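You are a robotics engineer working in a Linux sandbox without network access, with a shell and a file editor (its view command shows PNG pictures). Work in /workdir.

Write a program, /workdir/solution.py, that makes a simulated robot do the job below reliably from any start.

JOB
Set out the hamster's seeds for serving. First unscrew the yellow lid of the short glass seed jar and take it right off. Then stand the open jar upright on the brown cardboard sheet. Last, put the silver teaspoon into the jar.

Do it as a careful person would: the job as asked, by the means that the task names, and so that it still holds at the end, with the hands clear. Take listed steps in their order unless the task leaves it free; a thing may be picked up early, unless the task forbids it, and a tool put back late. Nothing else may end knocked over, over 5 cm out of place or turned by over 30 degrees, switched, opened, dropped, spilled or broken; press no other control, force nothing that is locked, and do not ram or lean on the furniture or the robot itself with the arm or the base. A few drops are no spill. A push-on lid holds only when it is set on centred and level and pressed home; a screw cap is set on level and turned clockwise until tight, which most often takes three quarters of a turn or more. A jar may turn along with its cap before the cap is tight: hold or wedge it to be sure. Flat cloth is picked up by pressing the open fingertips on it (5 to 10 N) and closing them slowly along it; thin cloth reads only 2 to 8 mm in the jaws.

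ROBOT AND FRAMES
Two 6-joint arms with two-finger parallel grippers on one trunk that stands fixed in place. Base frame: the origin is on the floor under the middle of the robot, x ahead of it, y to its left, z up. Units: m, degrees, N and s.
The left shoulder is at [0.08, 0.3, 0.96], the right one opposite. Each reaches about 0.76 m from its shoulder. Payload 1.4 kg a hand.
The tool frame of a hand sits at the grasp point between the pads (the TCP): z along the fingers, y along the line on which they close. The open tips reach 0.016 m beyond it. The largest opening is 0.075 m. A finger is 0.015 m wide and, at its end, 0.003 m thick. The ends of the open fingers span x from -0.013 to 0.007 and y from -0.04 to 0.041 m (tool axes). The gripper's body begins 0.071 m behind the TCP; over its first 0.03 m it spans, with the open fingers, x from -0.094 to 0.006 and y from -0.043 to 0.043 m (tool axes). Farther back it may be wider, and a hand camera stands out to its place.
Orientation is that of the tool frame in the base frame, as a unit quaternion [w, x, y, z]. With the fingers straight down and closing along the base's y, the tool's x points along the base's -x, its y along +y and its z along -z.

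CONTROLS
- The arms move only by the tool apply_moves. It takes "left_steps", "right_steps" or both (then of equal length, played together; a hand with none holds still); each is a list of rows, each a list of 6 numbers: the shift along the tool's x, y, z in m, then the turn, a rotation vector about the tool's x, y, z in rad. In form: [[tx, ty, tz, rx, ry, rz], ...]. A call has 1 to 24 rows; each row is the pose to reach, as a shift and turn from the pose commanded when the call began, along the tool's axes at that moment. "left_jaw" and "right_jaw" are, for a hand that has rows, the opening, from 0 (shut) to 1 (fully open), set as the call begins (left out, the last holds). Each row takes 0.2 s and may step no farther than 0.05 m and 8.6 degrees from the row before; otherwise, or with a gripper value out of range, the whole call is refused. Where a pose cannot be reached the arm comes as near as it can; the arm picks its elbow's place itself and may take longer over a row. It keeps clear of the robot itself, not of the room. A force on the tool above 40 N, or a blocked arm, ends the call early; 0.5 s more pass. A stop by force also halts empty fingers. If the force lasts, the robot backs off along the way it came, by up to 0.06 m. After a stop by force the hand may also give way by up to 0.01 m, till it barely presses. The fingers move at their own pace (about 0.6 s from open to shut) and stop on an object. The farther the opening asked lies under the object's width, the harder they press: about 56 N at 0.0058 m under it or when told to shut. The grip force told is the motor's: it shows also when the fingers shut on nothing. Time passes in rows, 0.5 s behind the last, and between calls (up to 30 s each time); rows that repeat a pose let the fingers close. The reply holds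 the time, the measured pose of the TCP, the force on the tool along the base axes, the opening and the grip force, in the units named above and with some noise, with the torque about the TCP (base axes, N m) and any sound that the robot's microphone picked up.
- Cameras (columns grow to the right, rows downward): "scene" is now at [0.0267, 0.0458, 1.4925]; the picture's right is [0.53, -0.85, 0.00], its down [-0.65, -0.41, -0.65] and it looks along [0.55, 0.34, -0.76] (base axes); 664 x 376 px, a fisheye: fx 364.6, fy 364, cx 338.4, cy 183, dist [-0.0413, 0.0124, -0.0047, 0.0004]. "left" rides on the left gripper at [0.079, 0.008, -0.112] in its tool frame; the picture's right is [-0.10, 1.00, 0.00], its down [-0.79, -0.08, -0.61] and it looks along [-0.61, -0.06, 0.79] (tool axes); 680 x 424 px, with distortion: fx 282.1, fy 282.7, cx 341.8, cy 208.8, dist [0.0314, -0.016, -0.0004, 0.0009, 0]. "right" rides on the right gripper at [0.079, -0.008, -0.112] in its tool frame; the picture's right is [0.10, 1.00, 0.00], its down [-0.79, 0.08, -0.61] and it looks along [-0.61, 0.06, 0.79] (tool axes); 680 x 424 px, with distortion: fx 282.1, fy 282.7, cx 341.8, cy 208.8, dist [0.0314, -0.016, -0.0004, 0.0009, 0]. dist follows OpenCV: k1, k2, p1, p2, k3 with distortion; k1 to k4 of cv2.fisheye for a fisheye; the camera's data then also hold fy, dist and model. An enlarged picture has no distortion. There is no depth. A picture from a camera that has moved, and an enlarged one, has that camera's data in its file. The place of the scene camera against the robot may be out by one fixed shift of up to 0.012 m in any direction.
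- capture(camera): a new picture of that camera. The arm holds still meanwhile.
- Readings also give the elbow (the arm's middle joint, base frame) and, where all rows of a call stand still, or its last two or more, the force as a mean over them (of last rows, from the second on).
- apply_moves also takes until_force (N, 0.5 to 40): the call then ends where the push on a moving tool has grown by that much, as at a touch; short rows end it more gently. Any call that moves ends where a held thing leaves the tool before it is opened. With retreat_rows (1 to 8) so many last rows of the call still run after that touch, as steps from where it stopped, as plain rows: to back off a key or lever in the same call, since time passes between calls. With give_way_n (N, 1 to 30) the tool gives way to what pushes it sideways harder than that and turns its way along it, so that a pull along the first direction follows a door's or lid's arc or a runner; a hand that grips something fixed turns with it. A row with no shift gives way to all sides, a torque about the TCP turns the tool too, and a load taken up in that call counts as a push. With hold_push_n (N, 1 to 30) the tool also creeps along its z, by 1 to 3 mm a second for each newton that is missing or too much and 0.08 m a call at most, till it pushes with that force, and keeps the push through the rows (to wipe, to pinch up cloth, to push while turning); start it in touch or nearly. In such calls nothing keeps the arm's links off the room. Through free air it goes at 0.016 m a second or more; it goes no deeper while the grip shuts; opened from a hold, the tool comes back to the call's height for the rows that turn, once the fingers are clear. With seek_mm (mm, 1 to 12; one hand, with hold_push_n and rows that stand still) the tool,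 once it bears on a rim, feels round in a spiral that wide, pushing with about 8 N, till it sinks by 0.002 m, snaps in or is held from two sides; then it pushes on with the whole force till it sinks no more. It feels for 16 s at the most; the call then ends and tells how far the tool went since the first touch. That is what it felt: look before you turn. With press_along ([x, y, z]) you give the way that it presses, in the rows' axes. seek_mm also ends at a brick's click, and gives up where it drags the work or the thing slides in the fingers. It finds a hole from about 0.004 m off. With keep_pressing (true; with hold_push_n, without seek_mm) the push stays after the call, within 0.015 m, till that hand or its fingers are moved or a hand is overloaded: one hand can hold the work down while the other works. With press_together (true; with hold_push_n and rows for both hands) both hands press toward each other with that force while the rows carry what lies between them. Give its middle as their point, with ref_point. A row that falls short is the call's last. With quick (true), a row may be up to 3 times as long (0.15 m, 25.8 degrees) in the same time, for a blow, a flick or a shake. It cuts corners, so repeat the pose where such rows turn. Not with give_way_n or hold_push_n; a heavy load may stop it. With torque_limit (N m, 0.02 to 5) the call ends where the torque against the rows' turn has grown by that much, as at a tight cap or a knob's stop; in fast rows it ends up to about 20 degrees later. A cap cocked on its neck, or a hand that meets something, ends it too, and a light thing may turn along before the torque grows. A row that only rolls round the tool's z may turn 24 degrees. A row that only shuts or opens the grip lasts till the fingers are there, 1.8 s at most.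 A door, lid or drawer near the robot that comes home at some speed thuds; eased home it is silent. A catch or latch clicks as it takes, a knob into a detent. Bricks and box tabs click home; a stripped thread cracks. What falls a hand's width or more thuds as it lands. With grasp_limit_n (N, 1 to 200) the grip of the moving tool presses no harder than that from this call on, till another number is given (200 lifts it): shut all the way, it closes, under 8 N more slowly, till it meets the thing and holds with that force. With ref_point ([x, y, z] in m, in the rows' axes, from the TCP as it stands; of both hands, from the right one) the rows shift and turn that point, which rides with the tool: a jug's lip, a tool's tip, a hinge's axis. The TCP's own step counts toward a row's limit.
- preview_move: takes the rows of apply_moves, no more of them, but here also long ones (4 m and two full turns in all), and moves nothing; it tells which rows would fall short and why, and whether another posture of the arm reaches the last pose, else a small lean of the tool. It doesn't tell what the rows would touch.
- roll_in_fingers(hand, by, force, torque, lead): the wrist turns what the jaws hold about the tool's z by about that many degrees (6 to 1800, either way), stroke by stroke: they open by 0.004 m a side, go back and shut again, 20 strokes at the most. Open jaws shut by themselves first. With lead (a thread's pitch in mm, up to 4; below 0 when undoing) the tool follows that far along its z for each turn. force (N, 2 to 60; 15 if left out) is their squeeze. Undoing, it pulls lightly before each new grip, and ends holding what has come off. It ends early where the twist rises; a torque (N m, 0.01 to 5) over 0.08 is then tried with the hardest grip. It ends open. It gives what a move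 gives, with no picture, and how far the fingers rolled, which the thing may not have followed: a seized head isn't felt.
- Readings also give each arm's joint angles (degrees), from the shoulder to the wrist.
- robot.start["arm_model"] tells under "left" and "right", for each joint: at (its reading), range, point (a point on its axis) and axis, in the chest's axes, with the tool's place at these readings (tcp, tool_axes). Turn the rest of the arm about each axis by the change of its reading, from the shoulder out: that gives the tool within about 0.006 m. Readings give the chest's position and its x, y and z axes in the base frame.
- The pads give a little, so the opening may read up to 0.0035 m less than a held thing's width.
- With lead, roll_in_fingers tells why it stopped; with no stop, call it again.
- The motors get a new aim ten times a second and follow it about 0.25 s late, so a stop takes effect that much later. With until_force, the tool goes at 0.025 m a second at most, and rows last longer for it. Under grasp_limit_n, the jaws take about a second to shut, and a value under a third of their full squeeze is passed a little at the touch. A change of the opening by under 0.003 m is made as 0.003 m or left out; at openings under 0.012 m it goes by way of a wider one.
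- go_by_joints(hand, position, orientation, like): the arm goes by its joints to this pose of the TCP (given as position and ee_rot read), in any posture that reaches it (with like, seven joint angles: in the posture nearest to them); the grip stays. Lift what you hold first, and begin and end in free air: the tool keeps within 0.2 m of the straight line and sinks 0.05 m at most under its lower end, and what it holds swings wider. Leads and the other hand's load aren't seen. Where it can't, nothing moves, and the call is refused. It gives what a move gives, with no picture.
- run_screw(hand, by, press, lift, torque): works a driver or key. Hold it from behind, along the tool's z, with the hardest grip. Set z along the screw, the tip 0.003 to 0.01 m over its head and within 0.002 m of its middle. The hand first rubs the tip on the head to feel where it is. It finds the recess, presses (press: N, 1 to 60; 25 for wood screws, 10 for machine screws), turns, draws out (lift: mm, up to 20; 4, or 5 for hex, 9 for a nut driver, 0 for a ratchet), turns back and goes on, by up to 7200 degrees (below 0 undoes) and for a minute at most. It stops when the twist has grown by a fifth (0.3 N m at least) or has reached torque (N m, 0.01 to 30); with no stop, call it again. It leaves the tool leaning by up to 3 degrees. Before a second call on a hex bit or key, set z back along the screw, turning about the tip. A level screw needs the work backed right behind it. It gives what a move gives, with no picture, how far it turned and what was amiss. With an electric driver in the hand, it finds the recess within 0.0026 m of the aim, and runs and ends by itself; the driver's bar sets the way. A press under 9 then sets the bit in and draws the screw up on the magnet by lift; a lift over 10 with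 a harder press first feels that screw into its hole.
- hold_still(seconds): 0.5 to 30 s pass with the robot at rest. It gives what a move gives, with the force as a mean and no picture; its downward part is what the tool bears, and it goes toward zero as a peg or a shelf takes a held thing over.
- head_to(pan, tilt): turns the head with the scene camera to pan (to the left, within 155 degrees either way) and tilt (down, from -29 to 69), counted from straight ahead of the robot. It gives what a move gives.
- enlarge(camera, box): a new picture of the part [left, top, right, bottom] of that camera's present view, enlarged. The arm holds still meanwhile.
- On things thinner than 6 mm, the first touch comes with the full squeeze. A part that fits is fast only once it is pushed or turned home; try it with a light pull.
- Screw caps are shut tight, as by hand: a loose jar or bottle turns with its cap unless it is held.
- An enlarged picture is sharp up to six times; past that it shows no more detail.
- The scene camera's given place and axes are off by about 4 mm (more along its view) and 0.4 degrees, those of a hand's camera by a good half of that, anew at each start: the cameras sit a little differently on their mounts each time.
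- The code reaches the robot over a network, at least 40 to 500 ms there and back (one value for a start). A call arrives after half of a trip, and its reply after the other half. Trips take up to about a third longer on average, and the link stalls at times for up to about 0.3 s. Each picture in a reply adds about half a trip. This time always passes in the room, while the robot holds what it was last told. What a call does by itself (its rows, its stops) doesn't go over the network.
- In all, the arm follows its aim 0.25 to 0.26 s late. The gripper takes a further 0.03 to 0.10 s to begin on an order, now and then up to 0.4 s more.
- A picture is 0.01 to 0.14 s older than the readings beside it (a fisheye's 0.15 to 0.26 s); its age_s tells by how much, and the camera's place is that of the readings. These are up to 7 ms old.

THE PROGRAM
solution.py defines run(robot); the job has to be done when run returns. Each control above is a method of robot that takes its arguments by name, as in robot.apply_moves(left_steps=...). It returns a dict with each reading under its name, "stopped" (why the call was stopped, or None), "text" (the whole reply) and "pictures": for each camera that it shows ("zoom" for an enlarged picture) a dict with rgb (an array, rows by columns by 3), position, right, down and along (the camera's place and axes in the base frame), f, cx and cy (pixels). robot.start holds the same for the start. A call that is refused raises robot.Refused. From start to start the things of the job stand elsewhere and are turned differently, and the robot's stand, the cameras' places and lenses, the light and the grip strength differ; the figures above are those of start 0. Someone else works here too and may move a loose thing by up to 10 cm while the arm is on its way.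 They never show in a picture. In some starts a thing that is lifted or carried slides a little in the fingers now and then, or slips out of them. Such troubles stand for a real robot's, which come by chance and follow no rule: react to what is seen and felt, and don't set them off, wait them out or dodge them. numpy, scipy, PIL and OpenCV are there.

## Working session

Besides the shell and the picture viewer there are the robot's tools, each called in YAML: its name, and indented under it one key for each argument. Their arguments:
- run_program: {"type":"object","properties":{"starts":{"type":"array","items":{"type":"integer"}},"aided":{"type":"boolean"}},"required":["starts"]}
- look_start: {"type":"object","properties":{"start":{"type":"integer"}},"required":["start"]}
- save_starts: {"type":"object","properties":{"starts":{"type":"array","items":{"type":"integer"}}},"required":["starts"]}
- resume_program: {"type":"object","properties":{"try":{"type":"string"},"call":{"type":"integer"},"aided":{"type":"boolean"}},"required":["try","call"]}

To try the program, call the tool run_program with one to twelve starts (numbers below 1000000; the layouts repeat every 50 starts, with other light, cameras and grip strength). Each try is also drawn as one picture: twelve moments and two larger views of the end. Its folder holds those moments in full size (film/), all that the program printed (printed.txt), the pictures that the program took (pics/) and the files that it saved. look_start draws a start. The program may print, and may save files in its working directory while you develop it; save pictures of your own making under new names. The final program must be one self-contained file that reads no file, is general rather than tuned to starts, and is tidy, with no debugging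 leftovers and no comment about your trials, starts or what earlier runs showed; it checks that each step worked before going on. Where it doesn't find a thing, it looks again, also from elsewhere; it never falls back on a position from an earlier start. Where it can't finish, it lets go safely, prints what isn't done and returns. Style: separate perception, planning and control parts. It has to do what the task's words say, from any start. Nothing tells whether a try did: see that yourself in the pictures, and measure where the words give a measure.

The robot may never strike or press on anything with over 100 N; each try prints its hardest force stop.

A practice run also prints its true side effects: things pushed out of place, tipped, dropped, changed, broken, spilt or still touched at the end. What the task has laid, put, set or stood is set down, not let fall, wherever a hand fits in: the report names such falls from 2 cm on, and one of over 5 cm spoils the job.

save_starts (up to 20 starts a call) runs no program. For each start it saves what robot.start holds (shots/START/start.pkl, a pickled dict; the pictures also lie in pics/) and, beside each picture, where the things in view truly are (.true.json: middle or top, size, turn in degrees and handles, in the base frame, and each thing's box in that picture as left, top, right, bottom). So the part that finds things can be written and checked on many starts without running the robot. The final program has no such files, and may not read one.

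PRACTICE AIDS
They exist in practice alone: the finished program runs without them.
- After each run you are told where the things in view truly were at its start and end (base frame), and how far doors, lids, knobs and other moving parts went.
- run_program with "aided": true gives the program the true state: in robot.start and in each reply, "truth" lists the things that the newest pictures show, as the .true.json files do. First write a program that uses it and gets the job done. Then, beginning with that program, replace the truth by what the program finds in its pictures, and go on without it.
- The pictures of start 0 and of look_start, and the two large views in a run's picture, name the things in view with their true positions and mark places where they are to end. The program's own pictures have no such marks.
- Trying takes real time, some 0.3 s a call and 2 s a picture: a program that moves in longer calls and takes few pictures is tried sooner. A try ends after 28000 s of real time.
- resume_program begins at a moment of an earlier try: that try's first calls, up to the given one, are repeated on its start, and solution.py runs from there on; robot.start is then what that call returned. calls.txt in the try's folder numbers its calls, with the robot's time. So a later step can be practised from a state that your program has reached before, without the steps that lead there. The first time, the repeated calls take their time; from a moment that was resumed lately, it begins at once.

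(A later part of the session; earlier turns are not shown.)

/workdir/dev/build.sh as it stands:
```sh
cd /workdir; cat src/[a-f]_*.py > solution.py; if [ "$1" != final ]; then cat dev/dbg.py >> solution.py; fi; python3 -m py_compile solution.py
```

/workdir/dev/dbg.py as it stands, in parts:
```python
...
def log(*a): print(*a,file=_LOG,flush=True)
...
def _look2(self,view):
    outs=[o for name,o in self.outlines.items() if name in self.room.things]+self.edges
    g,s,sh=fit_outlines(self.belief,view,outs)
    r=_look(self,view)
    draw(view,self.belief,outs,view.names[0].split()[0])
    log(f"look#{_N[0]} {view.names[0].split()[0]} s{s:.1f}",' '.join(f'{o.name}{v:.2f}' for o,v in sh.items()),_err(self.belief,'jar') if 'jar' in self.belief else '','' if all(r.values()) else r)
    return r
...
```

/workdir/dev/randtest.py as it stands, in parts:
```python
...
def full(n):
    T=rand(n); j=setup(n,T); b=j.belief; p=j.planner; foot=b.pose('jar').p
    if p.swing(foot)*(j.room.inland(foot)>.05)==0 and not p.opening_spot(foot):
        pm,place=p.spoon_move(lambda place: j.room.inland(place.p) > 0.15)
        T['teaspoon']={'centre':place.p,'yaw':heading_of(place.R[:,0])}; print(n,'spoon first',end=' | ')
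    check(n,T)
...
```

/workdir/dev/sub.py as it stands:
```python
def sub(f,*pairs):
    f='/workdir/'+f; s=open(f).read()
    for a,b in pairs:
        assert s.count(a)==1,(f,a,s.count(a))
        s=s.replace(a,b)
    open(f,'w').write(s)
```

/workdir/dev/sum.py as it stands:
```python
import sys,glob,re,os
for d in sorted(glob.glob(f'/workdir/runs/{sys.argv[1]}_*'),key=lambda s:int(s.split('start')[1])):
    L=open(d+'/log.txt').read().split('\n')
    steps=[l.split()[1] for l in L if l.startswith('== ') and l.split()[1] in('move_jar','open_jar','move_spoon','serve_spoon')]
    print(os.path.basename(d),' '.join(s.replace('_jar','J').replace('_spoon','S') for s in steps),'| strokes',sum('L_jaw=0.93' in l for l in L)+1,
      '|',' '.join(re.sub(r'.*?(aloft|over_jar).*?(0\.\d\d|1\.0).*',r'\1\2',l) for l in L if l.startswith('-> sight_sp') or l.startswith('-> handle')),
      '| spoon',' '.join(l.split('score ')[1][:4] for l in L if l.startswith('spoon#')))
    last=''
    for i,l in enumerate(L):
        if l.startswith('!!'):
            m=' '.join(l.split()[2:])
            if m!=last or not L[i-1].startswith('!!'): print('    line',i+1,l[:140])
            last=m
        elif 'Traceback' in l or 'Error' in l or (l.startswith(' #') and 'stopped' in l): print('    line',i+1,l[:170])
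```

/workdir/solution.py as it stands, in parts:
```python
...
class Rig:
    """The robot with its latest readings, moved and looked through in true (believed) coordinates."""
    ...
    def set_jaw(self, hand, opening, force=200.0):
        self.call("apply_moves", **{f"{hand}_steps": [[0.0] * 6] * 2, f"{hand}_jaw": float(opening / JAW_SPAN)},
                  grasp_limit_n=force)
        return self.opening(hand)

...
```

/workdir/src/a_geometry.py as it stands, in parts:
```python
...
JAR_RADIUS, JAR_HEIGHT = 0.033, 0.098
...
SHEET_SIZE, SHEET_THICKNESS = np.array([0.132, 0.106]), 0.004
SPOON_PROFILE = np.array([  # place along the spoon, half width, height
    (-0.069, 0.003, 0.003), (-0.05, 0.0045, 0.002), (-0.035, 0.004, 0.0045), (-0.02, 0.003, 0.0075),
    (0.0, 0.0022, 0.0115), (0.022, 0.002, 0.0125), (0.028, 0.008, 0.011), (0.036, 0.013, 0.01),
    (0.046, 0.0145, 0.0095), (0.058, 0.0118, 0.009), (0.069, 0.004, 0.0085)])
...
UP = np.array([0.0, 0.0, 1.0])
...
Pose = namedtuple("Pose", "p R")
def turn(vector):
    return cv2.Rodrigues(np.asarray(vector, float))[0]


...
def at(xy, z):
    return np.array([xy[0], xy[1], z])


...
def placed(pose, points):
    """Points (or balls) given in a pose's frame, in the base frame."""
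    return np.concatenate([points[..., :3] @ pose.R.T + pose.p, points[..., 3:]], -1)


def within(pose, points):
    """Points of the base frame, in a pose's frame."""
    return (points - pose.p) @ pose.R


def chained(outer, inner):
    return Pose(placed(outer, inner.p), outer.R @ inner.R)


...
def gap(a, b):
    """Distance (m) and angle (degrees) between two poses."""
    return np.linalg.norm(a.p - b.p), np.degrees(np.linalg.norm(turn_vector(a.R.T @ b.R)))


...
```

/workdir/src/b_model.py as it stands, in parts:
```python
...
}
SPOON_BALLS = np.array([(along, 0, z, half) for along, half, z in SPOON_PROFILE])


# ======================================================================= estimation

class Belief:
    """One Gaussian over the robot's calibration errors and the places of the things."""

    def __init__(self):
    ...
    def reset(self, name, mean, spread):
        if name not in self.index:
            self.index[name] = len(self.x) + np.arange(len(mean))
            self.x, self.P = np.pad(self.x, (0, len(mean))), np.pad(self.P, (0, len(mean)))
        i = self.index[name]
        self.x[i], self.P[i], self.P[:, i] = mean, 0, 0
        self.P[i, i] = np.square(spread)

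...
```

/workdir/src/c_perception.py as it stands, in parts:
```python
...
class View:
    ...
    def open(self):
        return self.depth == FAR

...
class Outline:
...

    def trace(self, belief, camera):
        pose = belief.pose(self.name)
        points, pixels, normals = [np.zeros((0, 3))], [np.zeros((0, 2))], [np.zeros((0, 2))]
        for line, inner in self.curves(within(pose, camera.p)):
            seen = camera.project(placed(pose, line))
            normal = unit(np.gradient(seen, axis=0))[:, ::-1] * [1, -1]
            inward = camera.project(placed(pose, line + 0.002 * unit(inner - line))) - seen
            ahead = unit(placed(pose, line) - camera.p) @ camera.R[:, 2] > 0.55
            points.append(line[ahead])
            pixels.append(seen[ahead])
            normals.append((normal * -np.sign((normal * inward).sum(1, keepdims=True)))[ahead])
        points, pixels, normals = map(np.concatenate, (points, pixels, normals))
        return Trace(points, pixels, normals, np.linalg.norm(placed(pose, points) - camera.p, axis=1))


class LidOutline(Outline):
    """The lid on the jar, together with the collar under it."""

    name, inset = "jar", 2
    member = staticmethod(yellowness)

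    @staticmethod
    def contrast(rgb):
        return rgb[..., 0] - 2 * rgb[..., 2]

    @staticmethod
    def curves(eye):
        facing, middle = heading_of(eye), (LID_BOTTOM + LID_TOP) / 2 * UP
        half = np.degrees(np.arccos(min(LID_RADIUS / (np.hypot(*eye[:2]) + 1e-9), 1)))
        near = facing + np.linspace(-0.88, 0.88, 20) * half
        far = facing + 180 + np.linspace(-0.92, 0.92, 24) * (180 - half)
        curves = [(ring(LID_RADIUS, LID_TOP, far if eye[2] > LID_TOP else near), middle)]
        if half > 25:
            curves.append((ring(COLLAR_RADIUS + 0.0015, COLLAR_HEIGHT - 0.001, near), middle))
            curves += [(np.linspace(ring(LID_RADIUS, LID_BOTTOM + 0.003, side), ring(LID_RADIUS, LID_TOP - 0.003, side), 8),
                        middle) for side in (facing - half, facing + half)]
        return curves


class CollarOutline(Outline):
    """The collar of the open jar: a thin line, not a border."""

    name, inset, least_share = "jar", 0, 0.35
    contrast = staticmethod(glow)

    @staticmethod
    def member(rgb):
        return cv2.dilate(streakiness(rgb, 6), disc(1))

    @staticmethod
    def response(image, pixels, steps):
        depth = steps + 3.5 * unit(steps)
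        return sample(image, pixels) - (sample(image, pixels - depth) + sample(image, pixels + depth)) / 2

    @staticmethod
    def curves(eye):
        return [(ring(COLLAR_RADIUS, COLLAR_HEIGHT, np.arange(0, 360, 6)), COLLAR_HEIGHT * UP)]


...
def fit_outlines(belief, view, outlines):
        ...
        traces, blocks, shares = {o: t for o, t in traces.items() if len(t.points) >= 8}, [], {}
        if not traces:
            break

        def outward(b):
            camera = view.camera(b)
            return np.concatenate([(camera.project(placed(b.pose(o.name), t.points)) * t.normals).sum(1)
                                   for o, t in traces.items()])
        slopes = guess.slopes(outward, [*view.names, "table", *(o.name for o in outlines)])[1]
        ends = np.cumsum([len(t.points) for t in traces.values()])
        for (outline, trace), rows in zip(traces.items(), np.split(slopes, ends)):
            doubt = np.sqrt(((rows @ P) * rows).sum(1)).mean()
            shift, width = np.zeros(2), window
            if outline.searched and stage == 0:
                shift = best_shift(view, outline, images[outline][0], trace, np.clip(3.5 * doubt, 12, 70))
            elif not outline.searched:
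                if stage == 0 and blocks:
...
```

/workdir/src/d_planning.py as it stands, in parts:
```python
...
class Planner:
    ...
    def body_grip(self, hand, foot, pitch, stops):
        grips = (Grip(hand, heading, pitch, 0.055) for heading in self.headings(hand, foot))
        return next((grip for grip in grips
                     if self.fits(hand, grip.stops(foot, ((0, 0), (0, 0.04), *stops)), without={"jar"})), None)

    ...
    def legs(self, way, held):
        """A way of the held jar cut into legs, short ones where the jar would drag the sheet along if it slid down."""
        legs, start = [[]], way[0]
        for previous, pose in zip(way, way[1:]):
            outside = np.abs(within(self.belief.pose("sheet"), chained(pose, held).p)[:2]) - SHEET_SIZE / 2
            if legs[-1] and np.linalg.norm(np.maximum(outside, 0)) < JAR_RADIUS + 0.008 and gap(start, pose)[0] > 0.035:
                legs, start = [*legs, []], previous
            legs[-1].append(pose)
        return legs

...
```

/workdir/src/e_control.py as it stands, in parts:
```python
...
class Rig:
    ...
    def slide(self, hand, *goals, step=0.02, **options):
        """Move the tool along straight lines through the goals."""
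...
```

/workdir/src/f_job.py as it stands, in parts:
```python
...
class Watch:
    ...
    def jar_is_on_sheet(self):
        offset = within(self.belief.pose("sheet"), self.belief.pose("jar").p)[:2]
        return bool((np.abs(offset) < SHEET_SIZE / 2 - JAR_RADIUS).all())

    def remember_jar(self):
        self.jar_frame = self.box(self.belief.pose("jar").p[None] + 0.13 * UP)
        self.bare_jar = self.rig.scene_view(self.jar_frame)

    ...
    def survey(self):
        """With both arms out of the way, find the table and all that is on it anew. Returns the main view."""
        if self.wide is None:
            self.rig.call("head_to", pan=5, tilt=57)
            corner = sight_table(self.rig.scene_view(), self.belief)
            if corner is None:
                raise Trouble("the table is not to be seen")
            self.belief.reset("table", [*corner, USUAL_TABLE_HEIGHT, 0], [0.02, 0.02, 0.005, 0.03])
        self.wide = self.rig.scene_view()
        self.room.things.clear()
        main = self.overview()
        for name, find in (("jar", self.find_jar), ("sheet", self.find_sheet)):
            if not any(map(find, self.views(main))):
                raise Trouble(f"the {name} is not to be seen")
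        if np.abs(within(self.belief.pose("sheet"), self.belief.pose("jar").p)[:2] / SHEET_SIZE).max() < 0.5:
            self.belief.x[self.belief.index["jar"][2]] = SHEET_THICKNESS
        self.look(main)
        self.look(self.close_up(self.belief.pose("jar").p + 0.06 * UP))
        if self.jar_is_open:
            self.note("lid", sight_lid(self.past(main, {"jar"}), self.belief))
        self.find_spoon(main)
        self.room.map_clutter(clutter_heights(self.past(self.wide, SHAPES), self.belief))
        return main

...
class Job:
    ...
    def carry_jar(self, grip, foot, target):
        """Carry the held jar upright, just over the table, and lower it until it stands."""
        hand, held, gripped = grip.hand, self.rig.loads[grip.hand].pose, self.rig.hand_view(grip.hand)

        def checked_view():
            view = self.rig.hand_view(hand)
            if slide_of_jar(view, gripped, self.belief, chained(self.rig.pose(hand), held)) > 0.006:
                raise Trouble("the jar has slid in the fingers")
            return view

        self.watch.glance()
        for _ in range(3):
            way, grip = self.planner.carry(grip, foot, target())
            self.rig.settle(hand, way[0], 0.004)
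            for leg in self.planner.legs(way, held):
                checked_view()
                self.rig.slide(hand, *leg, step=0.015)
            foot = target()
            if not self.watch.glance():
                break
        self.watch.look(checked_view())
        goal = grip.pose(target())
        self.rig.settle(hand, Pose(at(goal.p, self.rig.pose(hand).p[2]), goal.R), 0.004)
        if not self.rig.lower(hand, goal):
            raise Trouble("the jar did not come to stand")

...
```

```bash
cd /workdir; sed -n 245,335p runs/022_start69/log.txt | grep -v -E '^note (lid|spoon)|spoon#' | cut -c1-170; sed -n 226,240p runs/022_start53/log.txt | cut -c1-170; grep -n BODY_STOPS src/*.py | head -2
```

```text
!! move_jar the jar has slid in the fingers
== withdraw
 #155 242s L=5 p[559 141 826] d[-1 -11 8] h-17 F[-2 0 3] T-0.01 w62.9 jar[553 149 803]y152t3  
 #156 243s L=5 p[561 140 825] d[-1 -11 8] h-17 F[-2 -1 5] T0.02 w62.9 jar[555 148 803]y152t3  
-> lower True
== release
 #157 244s L=2 L_jaw=1.0 gl=200.0 p[560 141 821] d[-1 -11 8] h-17 F[-1 -1 3] T-0.02 w75.1 jar[550 145 802]y152t10  
 #158 247s L=8 p[497 160 852] d[-1 -10 8] h-17 F[3 0 -3] T-0.06 w75.1 jar[543 146 802]y135t7  
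 #159 251s L=18 p[268 419 954] d[7 -3 1] h0 F[2 0 -2] T0.03 w75.1 jar[543 146 802]y135t7  
== survey
note jar [542 144] y0 score 0.97 err[-1 -2] y135
note sheet [570 219] y120 score 0.63 err[-1 -3] y-56
look#161 scene s1.2 sheet0.72 jar0.62 table1.00 table1.00 jar[543 142] err[-0 -4] 
look#162 scene s1.6 sheet0.72 jar0.40 jar[543 143] err[0 -3] 
== move_jar
== approach ('left', np.float64(-18.02), 35, np.float64(0.055))
 #164 258s L=17 p[431 181 886] d[-1 -9 8] h-18 F[1 1 0] T-0.04 w75.1 jar[543 146 802]y135t7  
look#165 left s4.6 sheet0.70 jar0.40 table1.00 jar[546 140] err[3 -6] 
 #166 260s L=5 p[479 163 857] d[-1 -9 10] h-18 F[-3 1 1] T0.0 w75.1 jar[543 146 802]y135t7  
look#167 left s1.8 sheet0.67 jar0.18 table1.00 jar[547 140] err[4 -6] {'jar': False, 'sheet': True, 'table': True}
look#168 scene s1.2  jar[546 139] err[3 -7] 
!! approach the jar is not where it was
!! move_jar the jar is not where it was
== withdraw
 #169 265s L=17 p[272 416 951] d[9 -2 -2] h0 F[0 -3 -2] T0.03 w75.1 jar[543 146 802]y135t7  
== survey
note jar [546 140] y0 score 0.97 err[3 -6] y135
note sheet [573 216] y120 score 0.64 err[2 -6] y-56
look#171 scene s1.1 sheet0.72 jar0.75 table1.00 table1.00 jar[547 140] err[4 -6] 
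look#172 scene s1.3 sheet0.72 jar0.53 jar[547 140] err[4 -6] 
== move_jar
== approach ('left', np.float64(-28.184), 35, np.float64(0.055))
 #174 272s L=16 p[439 196 888] d[-0 -8 9] h-29 F[0 0 2] T0.01 w75.1 jar[543 146 802]y135t7  
look#175 left s1.7 sheet0.68 jar0.35 table1.00 jar[548 139] err[5 -7] 
 #176 274s L=5 p[481 173 851] d[-0 -9 10] h-29 F[-3 2 1] T-0.07 w75.1 jar[543 146 802]y135t7  
look#177 left s1.2 sheet0.70 jar0.15 table1.00 jar[548 139] err[5 -7] {'jar': False, 'sheet': True, 'table': True}
look#178 scene s0.3 jar0.54 jar[548 139] err[5 -7] 
 #179 277s L=3 p[509 160 833] d[-0 -9 10] h-28 F[-3 2 0] T-0.02 w75.1 jar[543 146 802]y135t7  
look#180 left s1.9 sheet0.72 jar0.28 table1.00 jar[548 139] err[5 -7] {'jar': False, 'sheet': True, 'table': True}
look#181 scene s0.0  jar[548 139] err[5 -7] 
!! approach the jar is not where it was
!! move_jar the jar is not where it was
== withdraw
 #182 282s L=18 p[268 415 947] d[10 -1 -3] h0 F[0 0 -2] T0.05 w75.1 jar[543 146 802]y135t7  
== survey
note jar [546 140] y0 score 0.98 err[3 -6] y135
note sheet [573 216] y120 score 0.63 err[2 -6] y-56
look#184 scene s1.1 sheet0.72 jar0.77 table1.00 table1.00 jar[548 139] err[5 -7] 
look#185 scene s1.3 sheet0.72 jar0.57 jar[548 139] err[5 -7] 
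== move_jar
== approach ('left', np.float64(-8.212), 35, np.float64(0.055))
 #187 289s L=16 p[431 158 885] d[0 -10 9] h-9 F[0 1 1] T-0.04 w75.1 jar[543 146 802]y135t7  
look#188 left s1.4 sheet0.70 jar0.38 table1.00 jar[548 139] err[5 -7] 
 #189 291s L=4 p[474 149 854] d[1 -10 10] h-8 F[-4 0 1] T0.05 w75.1 jar[543 146 802]y135t7  
look#190 left s1.1 sheet0.72 jar0.15 table1.00 jar[548 139] err[5 -7] {'jar': False, 'sheet': True, 'table': True}
look#191 scene s0.0  jar[548 139] err[5 -7] 
!! approach the jar is not where it was
!! move_jar the jar is not where it was
== withdraw
 #192 297s L=17 p[270 418 949] d[11 -2 -3] h0 F[0 -1 -2] T0.03 w75.1 jar[543 146 802]y135t7  
== survey
note jar [546 140] y0 score 0.98 err[3 -6] y135
note sheet [573 216] y120 score 0.64 err[2 -6] y-56
look#194 scene s1.1 sheet0.72 jar0.78 table1.00 table1.00 jar[548 139] err[5 -7] 
look#195 scene s1.3 sheet0.72 jar0.53 jar[548 139] err[5 -7] 
== move_jar
== approach ('left', np.float64(-38.239), 35, np.float64(0.055))
 #197 304s L=16 p[453 211 888] d[1 -8 8] h-39 F[0 1 1] T0.03 w75.1 jar[543 146 802]y135t7  
look#198 left s1.7 sheet0.67 jar0.28 table1.00 table1.00 jar[548 139] err[5 -7] {'jar': False, 'sheet': True, 'table': True}
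look#199 scene s0.4 sheet0.49 jar0.57 jar[549 139] err[6 -7] 
 #200 307s L=4 p[491 183 855] d[0 -8 10] h-38 F[-4 1 2] T-0.04 w75.1 jar[543 146 802]y135t7  
look#201 left s0.7 sheet0.68 jar0.15 table1.00 jar[549 139] err[6 -7] {'jar': False, 'sheet': True, 'table': True}
look#202 scene s0.5 sheet0.27 jar0.47 jar[549 139] err[6 -7] {'sheet': False, 'jar': True}
 #203 310s L=3 p[516 167 836] d[-0 -9 10] h-38 F[-4 1 2] T-0.06 w75.1 jar[543 146 802]y135t7  
look#204 left s0.9 sheet0.68 jar0.17 table1.00 jar[549 139] err[6 -7] {'jar': False, 'sheet': True, 'table': True}
look#205 scene s0.1 jar0.48 jar[549 139] err[6 -7] 
!! approach the left hand's camera does not show the jar
!! move_jar the left hand's camera does not show the jar
== withdraw
look#154 scene s0.7 sheet0.91 jar1.00 table1.00 table1.00 jar[569 176] err[1 0] 
look#155 scene s0.5 sheet0.89 jar0.67 jar[569 176] err[1 0] 
note lid [552 -110] y0 score 0.94 err[-1 3] y96
note spoon [470 68] y225 score 0.87 err[-5 5] y-135
spoon#156 scene score 0.99 spoon[470 65] err[-5 2] y225 moved[0 -3] 
== move_jar
== approach ('left', np.float64(-13.632), 35, np.float64(0.055))
 #157 254s L=17 p[456 207 882] d[1 -7 7] h-14 F[1 2 3] T-0.02 w74.8 jar[568 176 801]y-156t6  
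look#158 left s4.1 jar0.32 table0.00 jar[569 176] err[1 0] {'jar': False, 'table': False}
look#159 scene s0.3 sheet0.90 jar0.62 jar[570 176] err[2 0] 
 #160 257s L=4 p[498 192 851] d[1 -7 7] h-14 F[-3 1 1] T-0.01 w74.8 jar[568 176 801]y-156t6  
look#161 left s5.8 sheet0.61 jar0.27 table0.87 jar[571 174] err[3 -2] {'jar': False, 'table': False, 'sheet': True}
look#162 scene s0.3 sheet0.95 jar[571 174] err[3 -2] 
!! approach the jar is not where it was
!! move_jar the jar is not where it was
src/d_planning.py:9:BODY_STOPS = ((0.14, 0.0), (0.085, 0.0), (0.05, 0.0))
src/d_planning.py:226:            grip = self.body_grip(hand, start, pitch, BODY_STOPS)
```

```bash
cd /workdir; sed -n 1,60p src/d_planning.py; sed -n 1,40p src/a_geometry.py
```

```text
# ======================================================================= planning

PARKED = {hand: Pose(np.array([0.27, y, 0.95]), tool_axes(0, 90)) for hand, y in zip(HANDS, (0.42, -0.40))}
FINGERTIP = np.array([-0.002, 0.0, 0.014])
TRUNK_FRONT, TRUNK_TOP = 0.175, 0.85
# Where a hand stops to look on its way to a grip: so far back along the fingers, and so far up.
BODY_STOPS = ((0.14, 0.0), (0.085, 0.0), (0.05, 0.0))
HOLD_STOPS = ((0.08, 0.11), (0.08, 0.0), (0.05, 0.0))
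LID_STOPS = ((0.13, 0.015), (0.085, 0.0), (0.05, 0.0))
LID_GRIP_HEIGHT, LID_LIFT, LID_JAWS = 0.099, 0.04, 0.07
HOVER = 0.025

Load = namedtuple("Load", "name pose")  # a held thing and its pose in the tool frame
Opening = namedtuple("Opening", "hold lid_grip first last")  # the lid is swung between two headings
Insertion = namedtuple("Insertion", "axes depth cost")  # the spoon's axes as it goes into the jar, and how deep

LOAD_BALLS = {"jar": np.array([(0, 0, z, JAR_RADIUS) for z in (0.04, 0.07)]),
              "lid": np.c_[ring(0.02, 0.008, np.arange(0, 360, 45)), np.full(8, 0.008)],
              "spoon": SPOON_BALLS}
POSTS = {  # upright cylinders (x, y, top, radius) that cover a standing thing
    "jar": np.array([(0, 0, LID_TOP, JAR_RADIUS)]),
    "standing spoon": np.array([(0, 0, 0.15, JAR_RADIUS)]),
    "lid": np.array([(0, 0, 0.016, LID_RADIUS)]),
    "sheet": np.c_[box((-0.042, 0, 0.042), (-0.029, 0.029), (SHEET_THICKNESS,)), np.full(6, 0.032)],
    "spoon": np.maximum(SPOON_BALLS + [0, 0, 0.002, 0], [-1, 0, 0, 0.008]),
}


class Grip(namedtuple("Grip", "hand heading pitch height")):
    """A way to take the jar or its lid."""

    def pose(self, foot):
        return Pose(foot + self.height * UP - 0.003 * level(self.heading), tool_axes(self.heading, self.pitch))

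    def stops(self, foot, stops):
        return [shifted(backed(self.pose(foot), back), up * UP) for back, up in stops]


class Pinch(namedtuple("Pinch", "hand along skew pitch backward")):
    """A way to take the lying spoon: where along it, how far askew, and whether the bowl points to the wrist."""

    @property
    def opening(self):
        return 0.065 if self.along > 0.02 else 0.04

    def pose(self, spoon):
        R = spoon.R @ tool_axes(180 * self.backward + self.skew, self.pitch)
        return Pose(placed(spoon, np.array([self.along, 0, 0.003])) - R @ FINGERTIP, R)

    def lookouts(self, spoon):
        """Poses from which the hand's camera has the whole spoon in view, the steepest first."""
        axes = [self._replace(pitch=pitch).pose(spoon).R for pitch in np.linspace(max(self.pitch, 80), self.pitch, 4)]
        return [Pose(spoon.p + R @ [0.025, 0, -0.12], R) for R in axes]

    def held(self):
        """The spoon's pose in the tool frame once the pads have squared it up."""
        lying = Pose(np.zeros(3), np.eye(3))
        return relative(self._replace(skew=0).pose(lying), lying)
"""Open the seed jar, stand it on the cardboard sheet and put the teaspoon into it."""
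import contextlib
import copy
import functools
import heapq
import itertools
from collections import namedtuple

import cv2
import numpy as np
from scipy import ndimage
from scipy.spatial.transform import Rotation, Slerp

# Sizes of the things of the job (m); heights count from the surface they stand on.
JAR_RADIUS, JAR_HEIGHT = 0.033, 0.098
LID_RADIUS, LID_BOTTOM, LID_TOP = 0.028, 0.086, 0.101
COLLAR_RADIUS, COLLAR_HEIGHT = 0.026, 0.0835  # the yellow ring that stays on the jar's neck
SHEET_SIZE, SHEET_THICKNESS = np.array([0.132, 0.106]), 0.004
SPOON_PROFILE = np.array([  # place along the spoon, half width, height
    (-0.069, 0.003, 0.003), (-0.05, 0.0045, 0.002), (-0.035, 0.004, 0.0045), (-0.02, 0.003, 0.0075),
    (0.0, 0.0022, 0.0115), (0.022, 0.002, 0.0125), (0.028, 0.008, 0.011), (0.036, 0.013, 0.01),
    (0.046, 0.0145, 0.0095), (0.058, 0.0118, 0.009), (0.069, 0.004, 0.0085)])
BOWL, SPOON_TIP = np.array([0.046, 0.0, 0.007]), np.array([0.069, 0.0, 0.0085])
SPOON_ENDS = np.array([(-0.045, 0.0, 0.007), BOWL])
USUAL_TABLE_HEIGHT = 0.75
JAW_SPAN = 0.075
HANDS = ("left", "right")
UP = np.array([0.0, 0.0, 1.0])


class Trouble(Exception):
    """A step could not be done."""


# ======================================================================= geometry

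Pose = namedtuple("Pose", "p R")


def turn(vector):
```

```bash
cd /workdir; cat > /tmp/e.py <<'E'
exec(open('dev/sub.py').read())
sub('src/a_geometry.py',('''JAR_RADIUS, JAR_HEIGHT = 0.033, 0.098
''','''JAR_RADIUS, JAR_HEIGHT, JAR_WAIST = 0.033, 0.098, 0.055
'''))
sub('src/b_model.py',('''SPOON_BALLS = np.array([(along, 0, z, half) for along, half, z in SPOON_PROFILE])
''','''SPOON_BALLS = np.array([(along, 0, z, half) for along, half, z in SPOON_PROFILE])


def beyond_sheet(sheet, point):
    """How far a point lies outside the border of a sheet with this pose (below zero: inside)."""
    outside = np.abs(within(sheet, point)[:2]) - SHEET_SIZE / 2
    return np.linalg.norm(np.maximum(outside, 0)) + min(outside.max(), 0)
'''))
sub('src/c_perception.py',('''    def trace(self, belief, camera):
        pose = belief.pose(self.name)
''','''    def pose(self, belief):
        return belief.pose(self.name)

    def trace(self, belief, camera):
        pose = self.pose(belief)
'''),('''class LidOutline(Outline):
    """The lid on the jar, together with the collar under it."""

    name, inset = "jar", 2
''','''class JarOutline(Outline):
    """A border on the jar, which leans about its waist when it stands on the edge of the sheet."""

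    name = "jar"

    def pose(self, belief):
        lean, waist = turn(at(belief["lean"], 0)), JAR_WAIST * UP
        return Pose(belief.pose("jar").p + waist - lean @ waist, lean)


class LidOutline(JarOutline):
    """The lid on the jar, together with the collar under it."""

    inset = 2
'''),('''class CollarOutline(Outline):''','''class CollarOutline(JarOutline):'''),('''    name, inset, least_share = "jar", 0, 0.35
''','''    inset, least_share = 0, 0.35
'''),('placed(b.pose(o.name), t.points)','placed(o.pose(b), t.points)'),('[*view.names, "table", *(o.name for o in outlines)]','[*view.names, "table", "lean", *(o.name for o in outlines)]'))
sub('src/d_planning.py',('pitch, 0.055) for heading','pitch, JAR_WAIST) for heading'),
('''            outside = np.abs(within(self.belief.pose("sheet"), chained(pose, held).p)[:2]) - SHEET_SIZE / 2
            if legs[-1] and np.linalg.norm(np.maximum(outside, 0)) < JAR_RADIUS + 0.008 and gap(start, pose)[0] > 0.035:
''','''            over_sheet = beyond_sheet(self.belief.pose("sheet"), chained(pose, held).p) < JAR_RADIUS + 0.008
            if legs[-1] and over_sheet and gap(start, pose)[0] > 0.035:
'''))
sub('src/f_job.py',('''        offset = within(self.belief.pose("sheet"), self.belief.pose("jar").p)[:2]
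        return bool((np.abs(offset) < SHEET_SIZE / 2 - JAR_RADIUS).all())
''','''        return beyond_sheet(self.belief.pose("sheet"), self.belief.pose("jar").p) < -JAR_RADIUS
'''),('''        if np.abs(within(self.belief.pose("sheet"), self.belief.pose("jar").p)[:2] / SHEET_SIZE).max() < 0.5:
            self.belief.x[self.belief.index["jar"][2]] = SHEET_THICKNESS
''','''        self.seat_jar()
'''),('''    def remember_jar(self):''','''    def seat_jar(self):
        """Take in what the jar stands on: the table, the sheet, or the sheet's edge, where it leans."""
        beyond = beyond_sheet(self.belief.pose("sheet"), self.belief.pose("jar").p)
        on_edge = -0.01 < beyond < JAR_RADIUS + 0.005
        self.belief.x[self.belief.index["jar"][2]] = SHEET_THICKNESS * np.clip(0.9 - 0.6 * beyond / JAR_RADIUS, 0, 1)
        self.belief.reset("lean", np.zeros(2), np.full(2, 0.08 * on_edge))

    def remember_jar(self):'''))
E
python3 /tmp/e.py; python3 - <<'E'
import re
p='/workdir/src/f_job.py'; s=open(p).read()
s=s.replace("SHEET_THICKNESS * np.clip(0.9 - 0.6 * beyond / JAR_RADIUS, 0, 1)","SHEET_THICKNESS * (0.7 if on_edge else beyond < 0)")
open(p,'w').write(s)
p='/workdir/dev/dbg.py'; s=open(p).read()
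s=s.replace("""if 'jar' in self.belief else '','' if all""","""if 'jar' in self.belief else '',(f"lean{np.degrees(np.linalg.norm(self.belief['lean'])):.0f}" if self.belief['lean'].any() else ''),'' if all""")
open(p,'w').write(s)
E
cat > dev/force.py <<'E'

_cnt=[0]
_slide=Rig.slide
def _slide2(self,hand,*goals,**k):
    r=_slide(self,hand,*goals,**k)
    if k.get('step')==0.015 and hand in self.loads:
        _cnt[0]+=1
        if _cnt[0] in (1,4,8):
            log('forced slide'); self.set_jaw(hand,0.069); self.set_jaw(hand,0.0,40.0)
    return r
Rig.slide=_slide2
E
sh dev/build.sh; cat dev/force.py >> solution.py; grep -n "Belief()" dev/*.py | head
```

```text
dev/e3.py:2:    b=Belief(); rig=Rig(robot,b); T={t['name']:t for t in robot.start['truth']}
dev/e4.py:2:    b=Belief(); rig=Rig(robot,b); T={t['name']:t for t in robot.start['truth']}
dev/e5.py:2:    b=Belief(); rig=Rig(robot,b); T={t['name']:t for t in robot.start['truth']}
```

run_program:
  starts: [53,69,71,72]
  aided: true

```text
start 53: the program ran to its end; ended at 378 s after 238 calls; force stops 0; side effects: none; picture: runs/023_start53/film.png
truly, at the start (base frame, m): seed jar middle [0.588, -0.108, 0.799], turned 161.0 degrees; cardboard offcut middle [0.487, 0.227, 0.752], turned 118.0 degrees; teaspoon middle [0.475, 0.063, 0.757], turned -135.0 degrees; seed jar lid middle [0.588, -0.108, 0.844], turned 161.0 degrees; direction lever middle [0.704, 0.261, 0.814], turned to -24.0 degrees (shut -24.0, open 24.0); speed dial middle [0.712, 0.313, 0.802], turned to 0.0 degrees (shut -120.0, open 120.0); belt switch middle [0.712, 0.368, 0.798], turned to -11.0 degrees (shut -11.0, open 11.0); lantern switch middle [0.712, 0.22, 0.798], turned to -11.0 degrees (shut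 -11.0, open 11.0); water dish middle [0.7, 0.13, 0.765], turned -90.0 degrees; lap reset button middle [0.764, 0.234, 0.814], slid to -0.0 (shut 0.0, open 0.002); sponge middle [0.7, 0.02, 0.766]
truly, at the end (base frame, m): seed jar middle [0.495, 0.226, 0.803], turned -149.0 degrees; cardboard offcut middle [0.489, 0.227, 0.752], turned 118.0 degrees; teaspoon middle [0.497, 0.235, 0.829], turned -84.0 degrees
truly, parts that move: direction lever turns from -24 (shut) to 24 (open) degrees: -24 at the start, -24 to -24 on the way, -24 at the end; speed dial turns from -120 (shut) to 120 (open) degrees: 0 at the start, 0 to 0 on the way, 0 at the end; belt switch turns from -11 (shut) to 11 (open) degrees: -11 at the start, -11 to -11 on the way, -11 at the end; lantern switch turns from -11 (shut) to 11 (open) degrees: -11 at the start, -11 to -11 on the way, -11 at the end; lap reset button slides from 0 (shut) to 2 (open) mm: -0 at the start, -0 to -0 on the way, -0 at the end; spray bottle trigger turns from 0 (shut) to 20 (open) degrees: -0 at the start, -0 to -0 on the way, -0 at the end
Starting over, as the jar has slid in the fingers.
Starting over, as the jar has slid in the fingers.
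Starting over, as the spoon is not where it was.
Done: the open jar stands on the cardboard sheet with the teaspoon in it.

start 69: the program ran to its end; ended at 477 s after 317 calls; force stops 0; side effects: none; picture: runs/023_start69/film.png
truly, at the start (base frame, m): seed jar middle [0.541, -0.115, 0.799], turned 128.0 degrees; cardboard offcut middle [0.569, 0.222, 0.752], turned -56.0 degrees; teaspoon middle [0.437, 0.055, 0.757], turned -95.0 degrees; seed jar lid middle [0.541, -0.115, 0.844], turned 128.0 degrees; direction lever middle [0.704, 0.261, 0.814], turned to -24.0 degrees (shut -24.0, open 24.0); speed dial middle [0.712, 0.313, 0.802], turned to 0.0 degrees (shut -120.0, open 120.0); belt switch middle [0.712, 0.368, 0.798], turned to -11.0 degrees (shut -11.0, open 11.0); lantern switch middle [0.712, 0.22, 0.798], turned to -11.0 degrees (shut -11.0, open 11.0); water dish middle [0.7, 0.13, 0.765], turned -90.0 degrees; lap reset button middle [0.764, 0.234, 0.814], slid to -0.0 (shut 0.0, open 0.002); sponge middle [0.7, 0.02, 0.766]
truly, at the end (base frame, m): seed jar middle [0.576, 0.225, 0.803], turned 165.0 degrees; cardboard offcut middle [0.572, 0.222, 0.752], turned -56.0 degrees; teaspoon middle [0.578, 0.215, 0.827], turned 102.0 degrees; seed jar lid middle [0.432, 0.305, 0.757], turned 114.0 degrees
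truly, parts that move: direction lever turns from -24 (shut) to 24 (open) degrees: -24 at the start, -24 to -24 on the way, -24 at the end; speed dial turns from -120 (shut) to 120 (open) degrees: 0 at the start, 0 to 0 on the way, 0 at the end; belt switch turns from -11 (shut) to 11 (open) degrees: -11 at the start, -11 to -11 on the way, -11 at the end; lantern switch turns from -11 (shut) to 11 (open) degrees: -11 at the start, -11 to -11 on the way, -11 at the end; lap reset button slides from 0 (shut) to 2 (open) mm: -0 at the start, -0 to -0 on the way, -0 at the end; spray bottle trigger turns from 0 (shut) to 20 (open) degrees: -0 at the start, -0 to -0 on the way, -0 at the end
Starting over, as the right arm was stopped: stopped in row 3 (right hand): the held thing left the tool; the commanded pose is now the measured one.
Starting over, as the jar has slid in the fingers.
Starting over, as the jar has slid in the fingers.
Starting over, as the left arm was stopped: stopped in row 4 (left hand): the held thing left the tool; the commanded pose is now the measured one.
Starting over, as the jar has slid in the fingers.
Starting over, as the spoon slipped out of the left hand.
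Done: the open jar stands on the cardboard sheet with the teaspoon in it.

start 71: the program ran to its end; ended at 337 s after 214 calls; force stops 0; side effects: none; picture: runs/023_start71/film.png
truly, at the start (base frame, m): seed jar middle [0.601, -0.131, 0.799], turned -111.0 degrees; cardboard offcut middle [0.553, 0.196, 0.752], turned 98.0 degrees; teaspoon middle [0.545, 0.064, 0.757], turned -15.0 degrees; seed jar lid middle [0.601, -0.131, 0.844], turned -111.0 degrees; direction lever middle [0.704, 0.261, 0.814], turned to -24.0 degrees (shut -24.0, open 24.0); speed dial middle [0.712, 0.313, 0.802], turned to 0.0 degrees (shut -120.0, open 120.0); belt switch middle [0.712, 0.368, 0.798], turned to -11.0 degrees (shut -11.0, open 11.0); lantern switch middle [0.712, 0.22, 0.798], turned to -11.0 degrees (shut -11.0, open 11.0); water dish middle [0.7, 0.13, 0.765], turned -90.0 degrees; lap reset button middle [0.764, 0.234, 0.814], slid to -0.0 (shut 0.0, open 0.002); sponge middle [0.7, 0.02, 0.766]
truly, at the end (base frame, m): seed jar middle [0.555, 0.205, 0.803], turned -70.0 degrees; cardboard offcut middle [0.551, 0.199, 0.752], turned 98.0 degrees; teaspoon middle [0.553, 0.194, 0.831], turned 87.0 degrees
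truly, parts that move: direction lever turns from -24 (shut) to 24 (open) degrees: -24 at the start, -24 to -24 on the way, -24 at the end; speed dial turns from -120 (shut) to 120 (open) degrees: 0 at the start, 0 to 0 on the way, 0 at the end; belt switch turns from -11 (shut) to 11 (open) degrees: -11 at the start, -11 to -11 on the way, -11 at the end; lantern switch turns from -11 (shut) to 11 (open) degrees: -11 at the start, -11 to -11 on the way, -11 at the end; lap reset button slides from 0 (shut) to 2 (open) mm: -0 at the start, -0 to -0 on the way, -0 at the end; spray bottle trigger turns from 0 (shut) to 20 (open) degrees: -0 at the start, -0 to -0 on the way, -0 at the end
Starting over, as the jar has slid in the fingers.
Starting over, as the jar has slid in the fingers.
Done: the open jar stands on the cardboard sheet with the teaspoon in it.

start 72: the program ran to its end; ended at 384 s after 252 calls; force stops 0; side effects: none; picture: runs/023_start72/film.png
truly, at the start (base frame, m): seed jar middle [0.416, -0.164, 0.799], turned -22.0 degrees; cardboard offcut middle [0.48, 0.15, 0.752], turned 49.0 degrees; teaspoon middle [0.441, 0.02, 0.757], turned 24.0 degrees; seed jar lid middle [0.416, -0.164, 0.844], turned -22.0 degrees; belt switch middle [0.662, 0.318, 0.798], turned to -11.0 degrees (shut -11.0, open 11.0); speed dial middle [0.662, 0.263, 0.802], turned to 0.0 degrees (shut -120.0, open 120.0); direction lever middle [0.654, 0.211, 0.814], turned to -24.0 degrees (shut -24.0, open 24.0); lantern switch middle [0.662, 0.17, 0.798], turned to -11.0 degrees (shut -11.0, open 11.0); lap reset button middle [0.714, 0.184, 0.814], slid to -0.0 (shut 0.0, open 0.002); water dish middle [0.65, 0.08, 0.765], turned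 -90.0 degrees; sponge middle [0.65, -0.03, 0.766]; cardboard mini crate middle [0.704, 0.58, 0.763], turned -54.0 degrees; dusting brush middle [0.83, 0.252, 0.831], turned -91.0 degrees; brush pot middle [0.83, 0.27, 0.793], turned -90.0 degrees
truly, at the end (base frame, m): seed jar middle [0.483, 0.153, 0.803], turned -4.0 degrees; cardboard offcut middle [0.479, 0.151, 0.752], turned 49.0 degrees; teaspoon middle [0.481, 0.144, 0.828], turned 94.0 degrees; seed jar lid middle [0.388, -0.112, 0.757], turned -75.0 degrees; belt switch middle [0.662, 0.318, 0.798], turned to -11.0 degrees (shut -11.0, open 11.0)
truly, parts that move: belt switch turns from -11 (shut) to 11 (open) degrees: -11 at the start, -11 to -11 on the way, -11 at the end; speed dial turns from -120 (shut) to 120 (open) degrees: 0 at the start, 0 to 0 on the way, 0 at the end; direction lever turns from -24 (shut) to 24 (open) degrees: -24 at the start, -24 to -24 on the way, -24 at the end; lantern switch turns from -11 (shut) to 11 (open) degrees: -11 at the start, -11 to -11 on the way, -11 at the end; lap reset button slides from 0 (shut) to 2 (open) mm: -0 at the start, -0 to -0 on the way, -0 at the end; spray bottle trigger turns from 0 (shut) to 20 (open) degrees: -0 at the start, -0 to -0 on the way, -0 at the end
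Starting over, as the jar has slid in the fingers.
Starting over, as the jar has slid in the fingers.
Done: the open jar stands on the cardboard sheet with the teaspoon in it.
```

```bash
cd /workdir; python3 dev/sum.py 023 | cut -c1-200; grep -h lean runs/023_*/log.txt | cut -c1-130 | head -50
```

```text
023_start53 openJ moveJ openJ moveJ moveJ serveS serveS | strokes 5 | aloft0.81 aloft0.80 over_jar1.0 | spoon 0.99 0.99 0.99 0.99 0.99 0.94 0.11 0.99 0.84 0.77
    line 69 !! move_jar the jar has slid in the fingers
    line 208 !! move_jar the jar has slid in the fingers
    line 279 !! take_spoon the spoon is not where it was
023_start69 openJ moveJ openJ moveJ openJ moveJ moveJ moveJ moveJ serveS serveS | strokes 6 | aloft0.73 over_jar1.0 | spoon 0.98 0.98 0.97 0.98 0.98 0.98 0.98 0.98 0.97 0.79 0.98 0.98 0.83
    line 55  #22 31s R=3 p[542 -111 828] d[-7 -1 -11] h22 F[2 1 0] T0.02 w51.4 jar[533 -121 799]y126t0 stopped in row 3 (right hand): the held thing left the tool; the commanded pose
    line 57 !! move_jar the right arm was stopped: stopped in row 3 (right hand): the held thing left the tool; the commanded pose is now the measured o
    line 122 !! move_jar the jar has slid in the fingers
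    line 290 !! move_jar the jar has slid in the fingers
    line 322  #185 291s L=4 p[564 65 835] d[-4 -9 8] h-25 F[-1 0 -3] T-0.01 w56.6 jar[551 76 799]y143t0 stopped in row 4 (left hand): the held thing left the tool; the commanded pose 
    line 324 !! move_jar the left arm was stopped: stopped in row 4 (left hand): the held thing left the tool; the commanded pose is now the measured one
    line 327 !! lower the jar slipped out of the left hand
    line 368 !! move_jar the jar has slid in the fingers
    line 450  #277 410s L=24 p[454 109 810] d[1 -8 -0] h-76 F[6 -2 0] T-0.03 w0.0 jar[576 225 803]y165t0 spoon[447 66 757]y-84t0 stopped in row 5 (left hand): the held thing left the 
    line 451 !! aim_spoon the spoon slipped out of the left hand
023_start71 openJ moveJ openJ moveJ moveJ serveS | strokes 5 | aloft0.78 aloft0.69 over_jar0.99 | spoon 0.99 0.99 0.99 0.98 0.99 0.99 0.78
    line 78 !! move_jar the jar has slid in the fingers
    line 212 !! move_jar the jar has slid in the fingers
023_start72 openJ moveJ openJ moveJ openJ moveJ moveJ serveS | strokes 7 | aloft0.77 aloft0.70 over_jar1.0 | spoon 0.96 0.96 0.96 0.95 0.95 0.97 0.93 0.58 0.53
    line 70 !! move_jar the jar has slid in the fingers
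    line 291 !! move_jar the jar has slid in the fingers
    line 294 !! lower the jar slipped out of the right hand
look#148 scene s0.7 sheet0.75 jar1.00 table1.00 table1.00 jar[472 159] err[-0 2] lean1 
look#149 scene s1.3 sheet0.75 jar1.00 table1.00 jar[472 159] err[-0 2] lean1 
look#152 left s4.9 sheet0.62 jar0.68 table1.00 table1.00 jar[475 156] err[3 -1] lean1 
look#154 left s2.2 sheet0.65 jar0.50 table1.00 table1.00 jar[476 155] err[4 -2] lean1 
look#156 left s1.7 sheet0.63 jar1.00 table1.00 jar[476 155] err[4 -2] lean0 
look#162 scene s0.1 table0.92 table1.00 jar[476 155] err[4 -2] lean0 
look#171 scene s0.3 sheet0.89 table0.98 table1.00 jar[476 155] err[-12 -71] lean0 
look#172 left s1.7 sheet1.00 table0.76 jar[477 155] err[-12 -71] lean0 
look#143 scene s1.6 sheet0.75 jar1.00 table1.00 table1.00 jar[546 114] err[-5 0] lean6 
look#144 scene s1.1 sheet0.75 jar1.00 jar[546 114] err[-5 0] lean7 
look#147 left s2.2 sheet0.65 jar0.52 table1.00 jar[546 114] err[-5 0] lean7 
look#149 left s1.6 sheet0.67 jar1.00 table1.00 jar[546 114] err[-5 0] lean7 
look#151 left s1.7 sheet0.58 jar0.62 table1.00 jar[546 114] err[-5 0] lean7 
look#157 scene s0.1 table0.92 table1.00 jar[546 114] err[-6 -1] lean7 
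look#166 scene s0.1 sheet0.00 table0.91 table1.00 jar[546 114] err[-12 -81] lean7 {'sheet': False, 'table': True}
look#167 left s4.1 sheet0.83 table0.67 jar[544 115] err[-14 -80] lean7 
```

```bash
cd /workdir; grep -h -B1 -E '^!! [a-z_]+ the (lid|spoon) slipped' runs/0[12]*/log.txt | grep -v '^!!' | grep -v '^--' | sed -E 's/stopped in.*//; s/ d\[[^]]*\]//; s/ F\[.* w/ w/' | cut -c1-140; sed -n '/def lid_place/,$p' src/d_planning.py
```

```text
 #148 270s L=24 p[439 101 872] h45 w0.0 jar[434 249 803]y-45t0 spoon[443 81 757]y37t13 
 #226 439s R=19 p[501 182 988] h96 w1.4 jar[500 198 803]y-118t0 spoon[498 197 945]y-139t98  
 #170 285s R=7 p[452 -59 790] h68 w0.0 spoon[467 -94 757]y61t0 
 #191 319s R=6 p[454 -115 790] h60 w0.0 spoon[463 -101 757]y61t5 
 #214 355s R=6 p[458 -99 787] h60 w0.0 spoon[451 -107 757]y58t13 
 #199 321s L=24 p[532 95 901] h-59 w0.0 jar[629 269 803]y50t0 spoon[555 48 756]y12t177 
 #181 305s L=24 p[523 105 820] h34 w0.0 jar[492 235 803]y-151t0 spoon[490 74 757]y-139t13 
 #205 345s L=24 p[555 182 962] h-30 w0.0 jar[492 235 803]y-151t0 spoon[587 253 759]y-129t15 
 #25 37s L=13 p[565 101 812] h-43 w0.0 spoon[546 42 759]y-57t13 
 #268 429s L=24 p[477 7 846] h-9 w0.0 jar[515 107 803]y79t0 spoon[488 -26 757]y-19t5 
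 #203 415s L=24 p[496 39 814] h-69 w0.0 jar[630 269 803]y48t0 spoon[486 -30 757]y-83t18 
 #188 364s R=24 p[413 -153 813] h55 w0.0 jar[460 121 803]y29t0 spoon[442 -131 757]y68t18 
 #205 404s R=24 p[497 42 871] h-25 w0.0 jar[500 196 803]y-125t0 spoon[508 38 757]y139t18 
 #23 33s L=6 p[492 -26 787] h-60 w0.0 spoon[498 -47 757]y-60t13 
 #239 438s R=24 p[477 -137 895] h62 w0.0 jar[457 119 803]y28t0 spoon[526 -181 758]y51t176 
 #277 410s L=24 p[454 109 810] h-76 w0.0 jar[576 225 803]y165t0 spoon[447 66 757]y-84t0 
    def lid_place(self, hand):
        """A tool pose that lays the held lid on a free part of the table, out of the jar's way to the sheet."""
        jar, load = self.belief.pose("jar").p, self.rig.loads[hand]
        lane = np.linspace(jar, self.belief.pose("sheet").p, 20)
        for apart in (0.09, 0.0):
            for spot in sorted(self.room.spots(0.025), key=lambda p: np.linalg.norm(p - jar)):
                if (np.linalg.norm(lane - spot, axis=1).min() < apart or np.linalg.norm(spot - jar) < 0.11
                        or self.room.room_around(spot) < LID_RADIUS + 0.035):
                    continue
                for heading in self.headings(hand, spot, 30):
                    pose = Grip(hand, heading, 45, 0.019).pose(spot)
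                    if self.fits(hand, [pose, shifted(pose, 0.06 * UP)], load=load, margin=0.004):
                        return pose
        raise Trouble("there is no free place for the lid")

    # ---- the spoon

    def lookout(self, pinch, spoon):
        """A pose to look at the spoon from before this pinch, or None if the pinch can't be made."""
        poses = [shifted(pinch.pose(spoon), up * UP) for up in (0, 2 * HOVER)]
        if not self.fits(pinch.hand, poses, pinch.opening, {"spoon", "sheet"}, margin=0.002, least_slack=6):
            return None
        return next((pose for pose in pinch.lookouts(spoon)
                     if self.fits(pinch.hand, [pose], without={"spoon"}, margin=0.015, least_slack=6)), None)

    def can_insert(self, hand, held, insertion):
        """Whether the hand can make this insertion, with the bowl in the scene camera's sight on the way."""
        foot, reach = self.belief.pose("jar").p, np.linalg.norm(placed(held, SPOON_TIP) - FINGERTIP)
        spoons = [spoon_in_jar(insertion, foot, depth) for depth in (insertion.depth, -HOVER, insertion.depth / 2)]
        poses = [holding(spoon, held) for spoon in spoons]
        if insertion.depth > reach * -insertion.axes[2, 0] - 0.018 or not self.fits(
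                hand, [*poses, backed(poses[0], 0.05)], 0.03, {"spoon"}, margin=0.004):
            return False
        sight = np.linspace(placed(spoons[1], BOWL), self.rig.scene_place, 100)
        arm = self.balls(hand, self.rig.arms[hand].joints_for(self.belief, poses[1])[0], poses[1], 0.01)
        return ball_gap(np.c_[sight, np.zeros(len(sight))], arm) > 0.025

    def insertion(self, hand, held):
        """The most upright way in which the hand can stand a spoon that it holds like this in the jar, or None."""
        foot, kinematics = self.belief.pose("jar").p, self.rig.arms[hand].kinematics
        for lean, depth in ((0, 0.09), (9, 0.09), (18, 0.086)):
            plans = []
            for azimuth, spin in itertools.product(range(0, 360, 30) if lean else [0], range(0, 360, 12)):
                plan = Insertion(about("z", azimuth) @ about("y", 90 - lean) @ about("x", spin), depth, lean)
                slack = min(kinematics.inverse(holding(spoon_in_jar(plan, foot, d), held))[1] for d in (depth, -HOVER))
                if slack > 7:
                    plans.append(plan._replace(cost=lean - min(slack, 20) / 2))
            for plan in sorted(plans, key=lambda p: p.cost):
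                if self.can_insert(hand, held, plan):
                    return plan
        return None

    def serving_pinch(self, spoon, known):
        """The pinch on the handle from which the spoon goes into the jar best, or None; `known` keeps insertions."""
        choices = []
        for hand, backward, pitch in itertools.product(HANDS, (False, True), (70, 60, 80, 50, 90)):
            pinch = Pinch(hand, -0.045, 0, pitch, backward)
            if self.lookout(pinch, spoon):
                if pinch not in known:
                    known[pinch] = self.insertion(hand, pinch.held())
                if known[pinch]:
                    choices.append((known[pinch].cost + abs(pitch - 70) / 5, pinch))
                    if choices[-1][0] < 0:
                        break
        return min(choices)[1] if choices else None

    def spoon_places(self, pinch, near):
        """Free poses on the table at which the spoon can be laid from this pinch, the nearest first."""
        held = pinch.held()
        for spot in sorted(self.room.spots(0.035), key=lambda p: np.linalg.norm(p - near)):
            if self.room.room_around(spot, {"spoon"}) < 0.04:
                continue
            for heading in self.headings(pinch.hand, spot, 90)[::3]:
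                spoon = Pose(spot, about("z", heading + 180 * pinch.backward))
                line, pose = placed(spoon, SPOON_BALLS[:, :3]), holding(spoon, held)
                if (self.room.inland(line) > 0.025 and self.room.room_around(line, {"spoon"}) > 0.04
                        and self.fits(pinch.hand, [pose, shifted(pose, 2 * HOVER * UP)], pinch.opening, {"spoon"}, margin=0.002)):
                    yield spoon

    def spoon_rest(self, hand):
        """A tool pose that lays the held spoon back on the table."""
        held = self.rig.loads[hand].pose
        axis, along = held.R[:, 0], within(held, FINGERTIP)[0]
        pinch = Pinch(hand, along, 0, np.degrees(np.arctan2(abs(axis[0]), -np.sign(axis[0]) * axis[2])), axis[0] > 0)
        for spoon in self.spoon_places(pinch._replace(pitch=max(pinch.pitch, 46)), self.rig.pose(hand).p):
            return pinch._replace(pitch=max(pinch.pitch, 46)).pose(spoon)
        raise Trouble("there is no free place for the spoon")

    def spoon_move(self, is_good):
        """A pinch anywhere on the spoon and a better pose to lay it at."""
        spoon = self.belief.pose("spoon")
        pinches = [Pinch(*values) for values in itertools.product(
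            HANDS, (-0.02, 0.005, BOWL[0]), (0, -15, 15, -30, 30, -45, 45), (70, 60, 52, 46, 43), (False, True))]
        pinches.sort(key=lambda p: abs(p.skew) + (70 - p.pitch) / 2 + 25 * (p.along > 0.02))
        for pinch in itertools.islice((p for p in pinches if self.lookout(p, spoon)), 6):
            for place in itertools.islice(self.spoon_places(pinch, self.room.spot((0.44, 0.0))), 60):
                if is_good(place):
                    return pinch, place
        raise Trouble("the spoon cannot be laid anywhere better")
```

```bash
cd /workdir; cat > /tmp/e.py <<'E'
exec(open('dev/sub.py').read())
sub('src/d_planning.py',('''            if legs[-1] and over_sheet and gap(start, pose)[0] > 0.035:
''','''            if legs[-1] and gap(start, pose)[0] > (0.035 if over_sheet else 0.1):
'''))
sub('src/f_job.py',('self.rig.slide(hand, *leg, step=0.015)','self.rig.slide(hand, *leg, step=0.011)'))
E
python3 /tmp/e.py; sed -i 's/==0.015/==0.011/' dev/force.py; sh dev/build.sh
```

```text
(no output)
```

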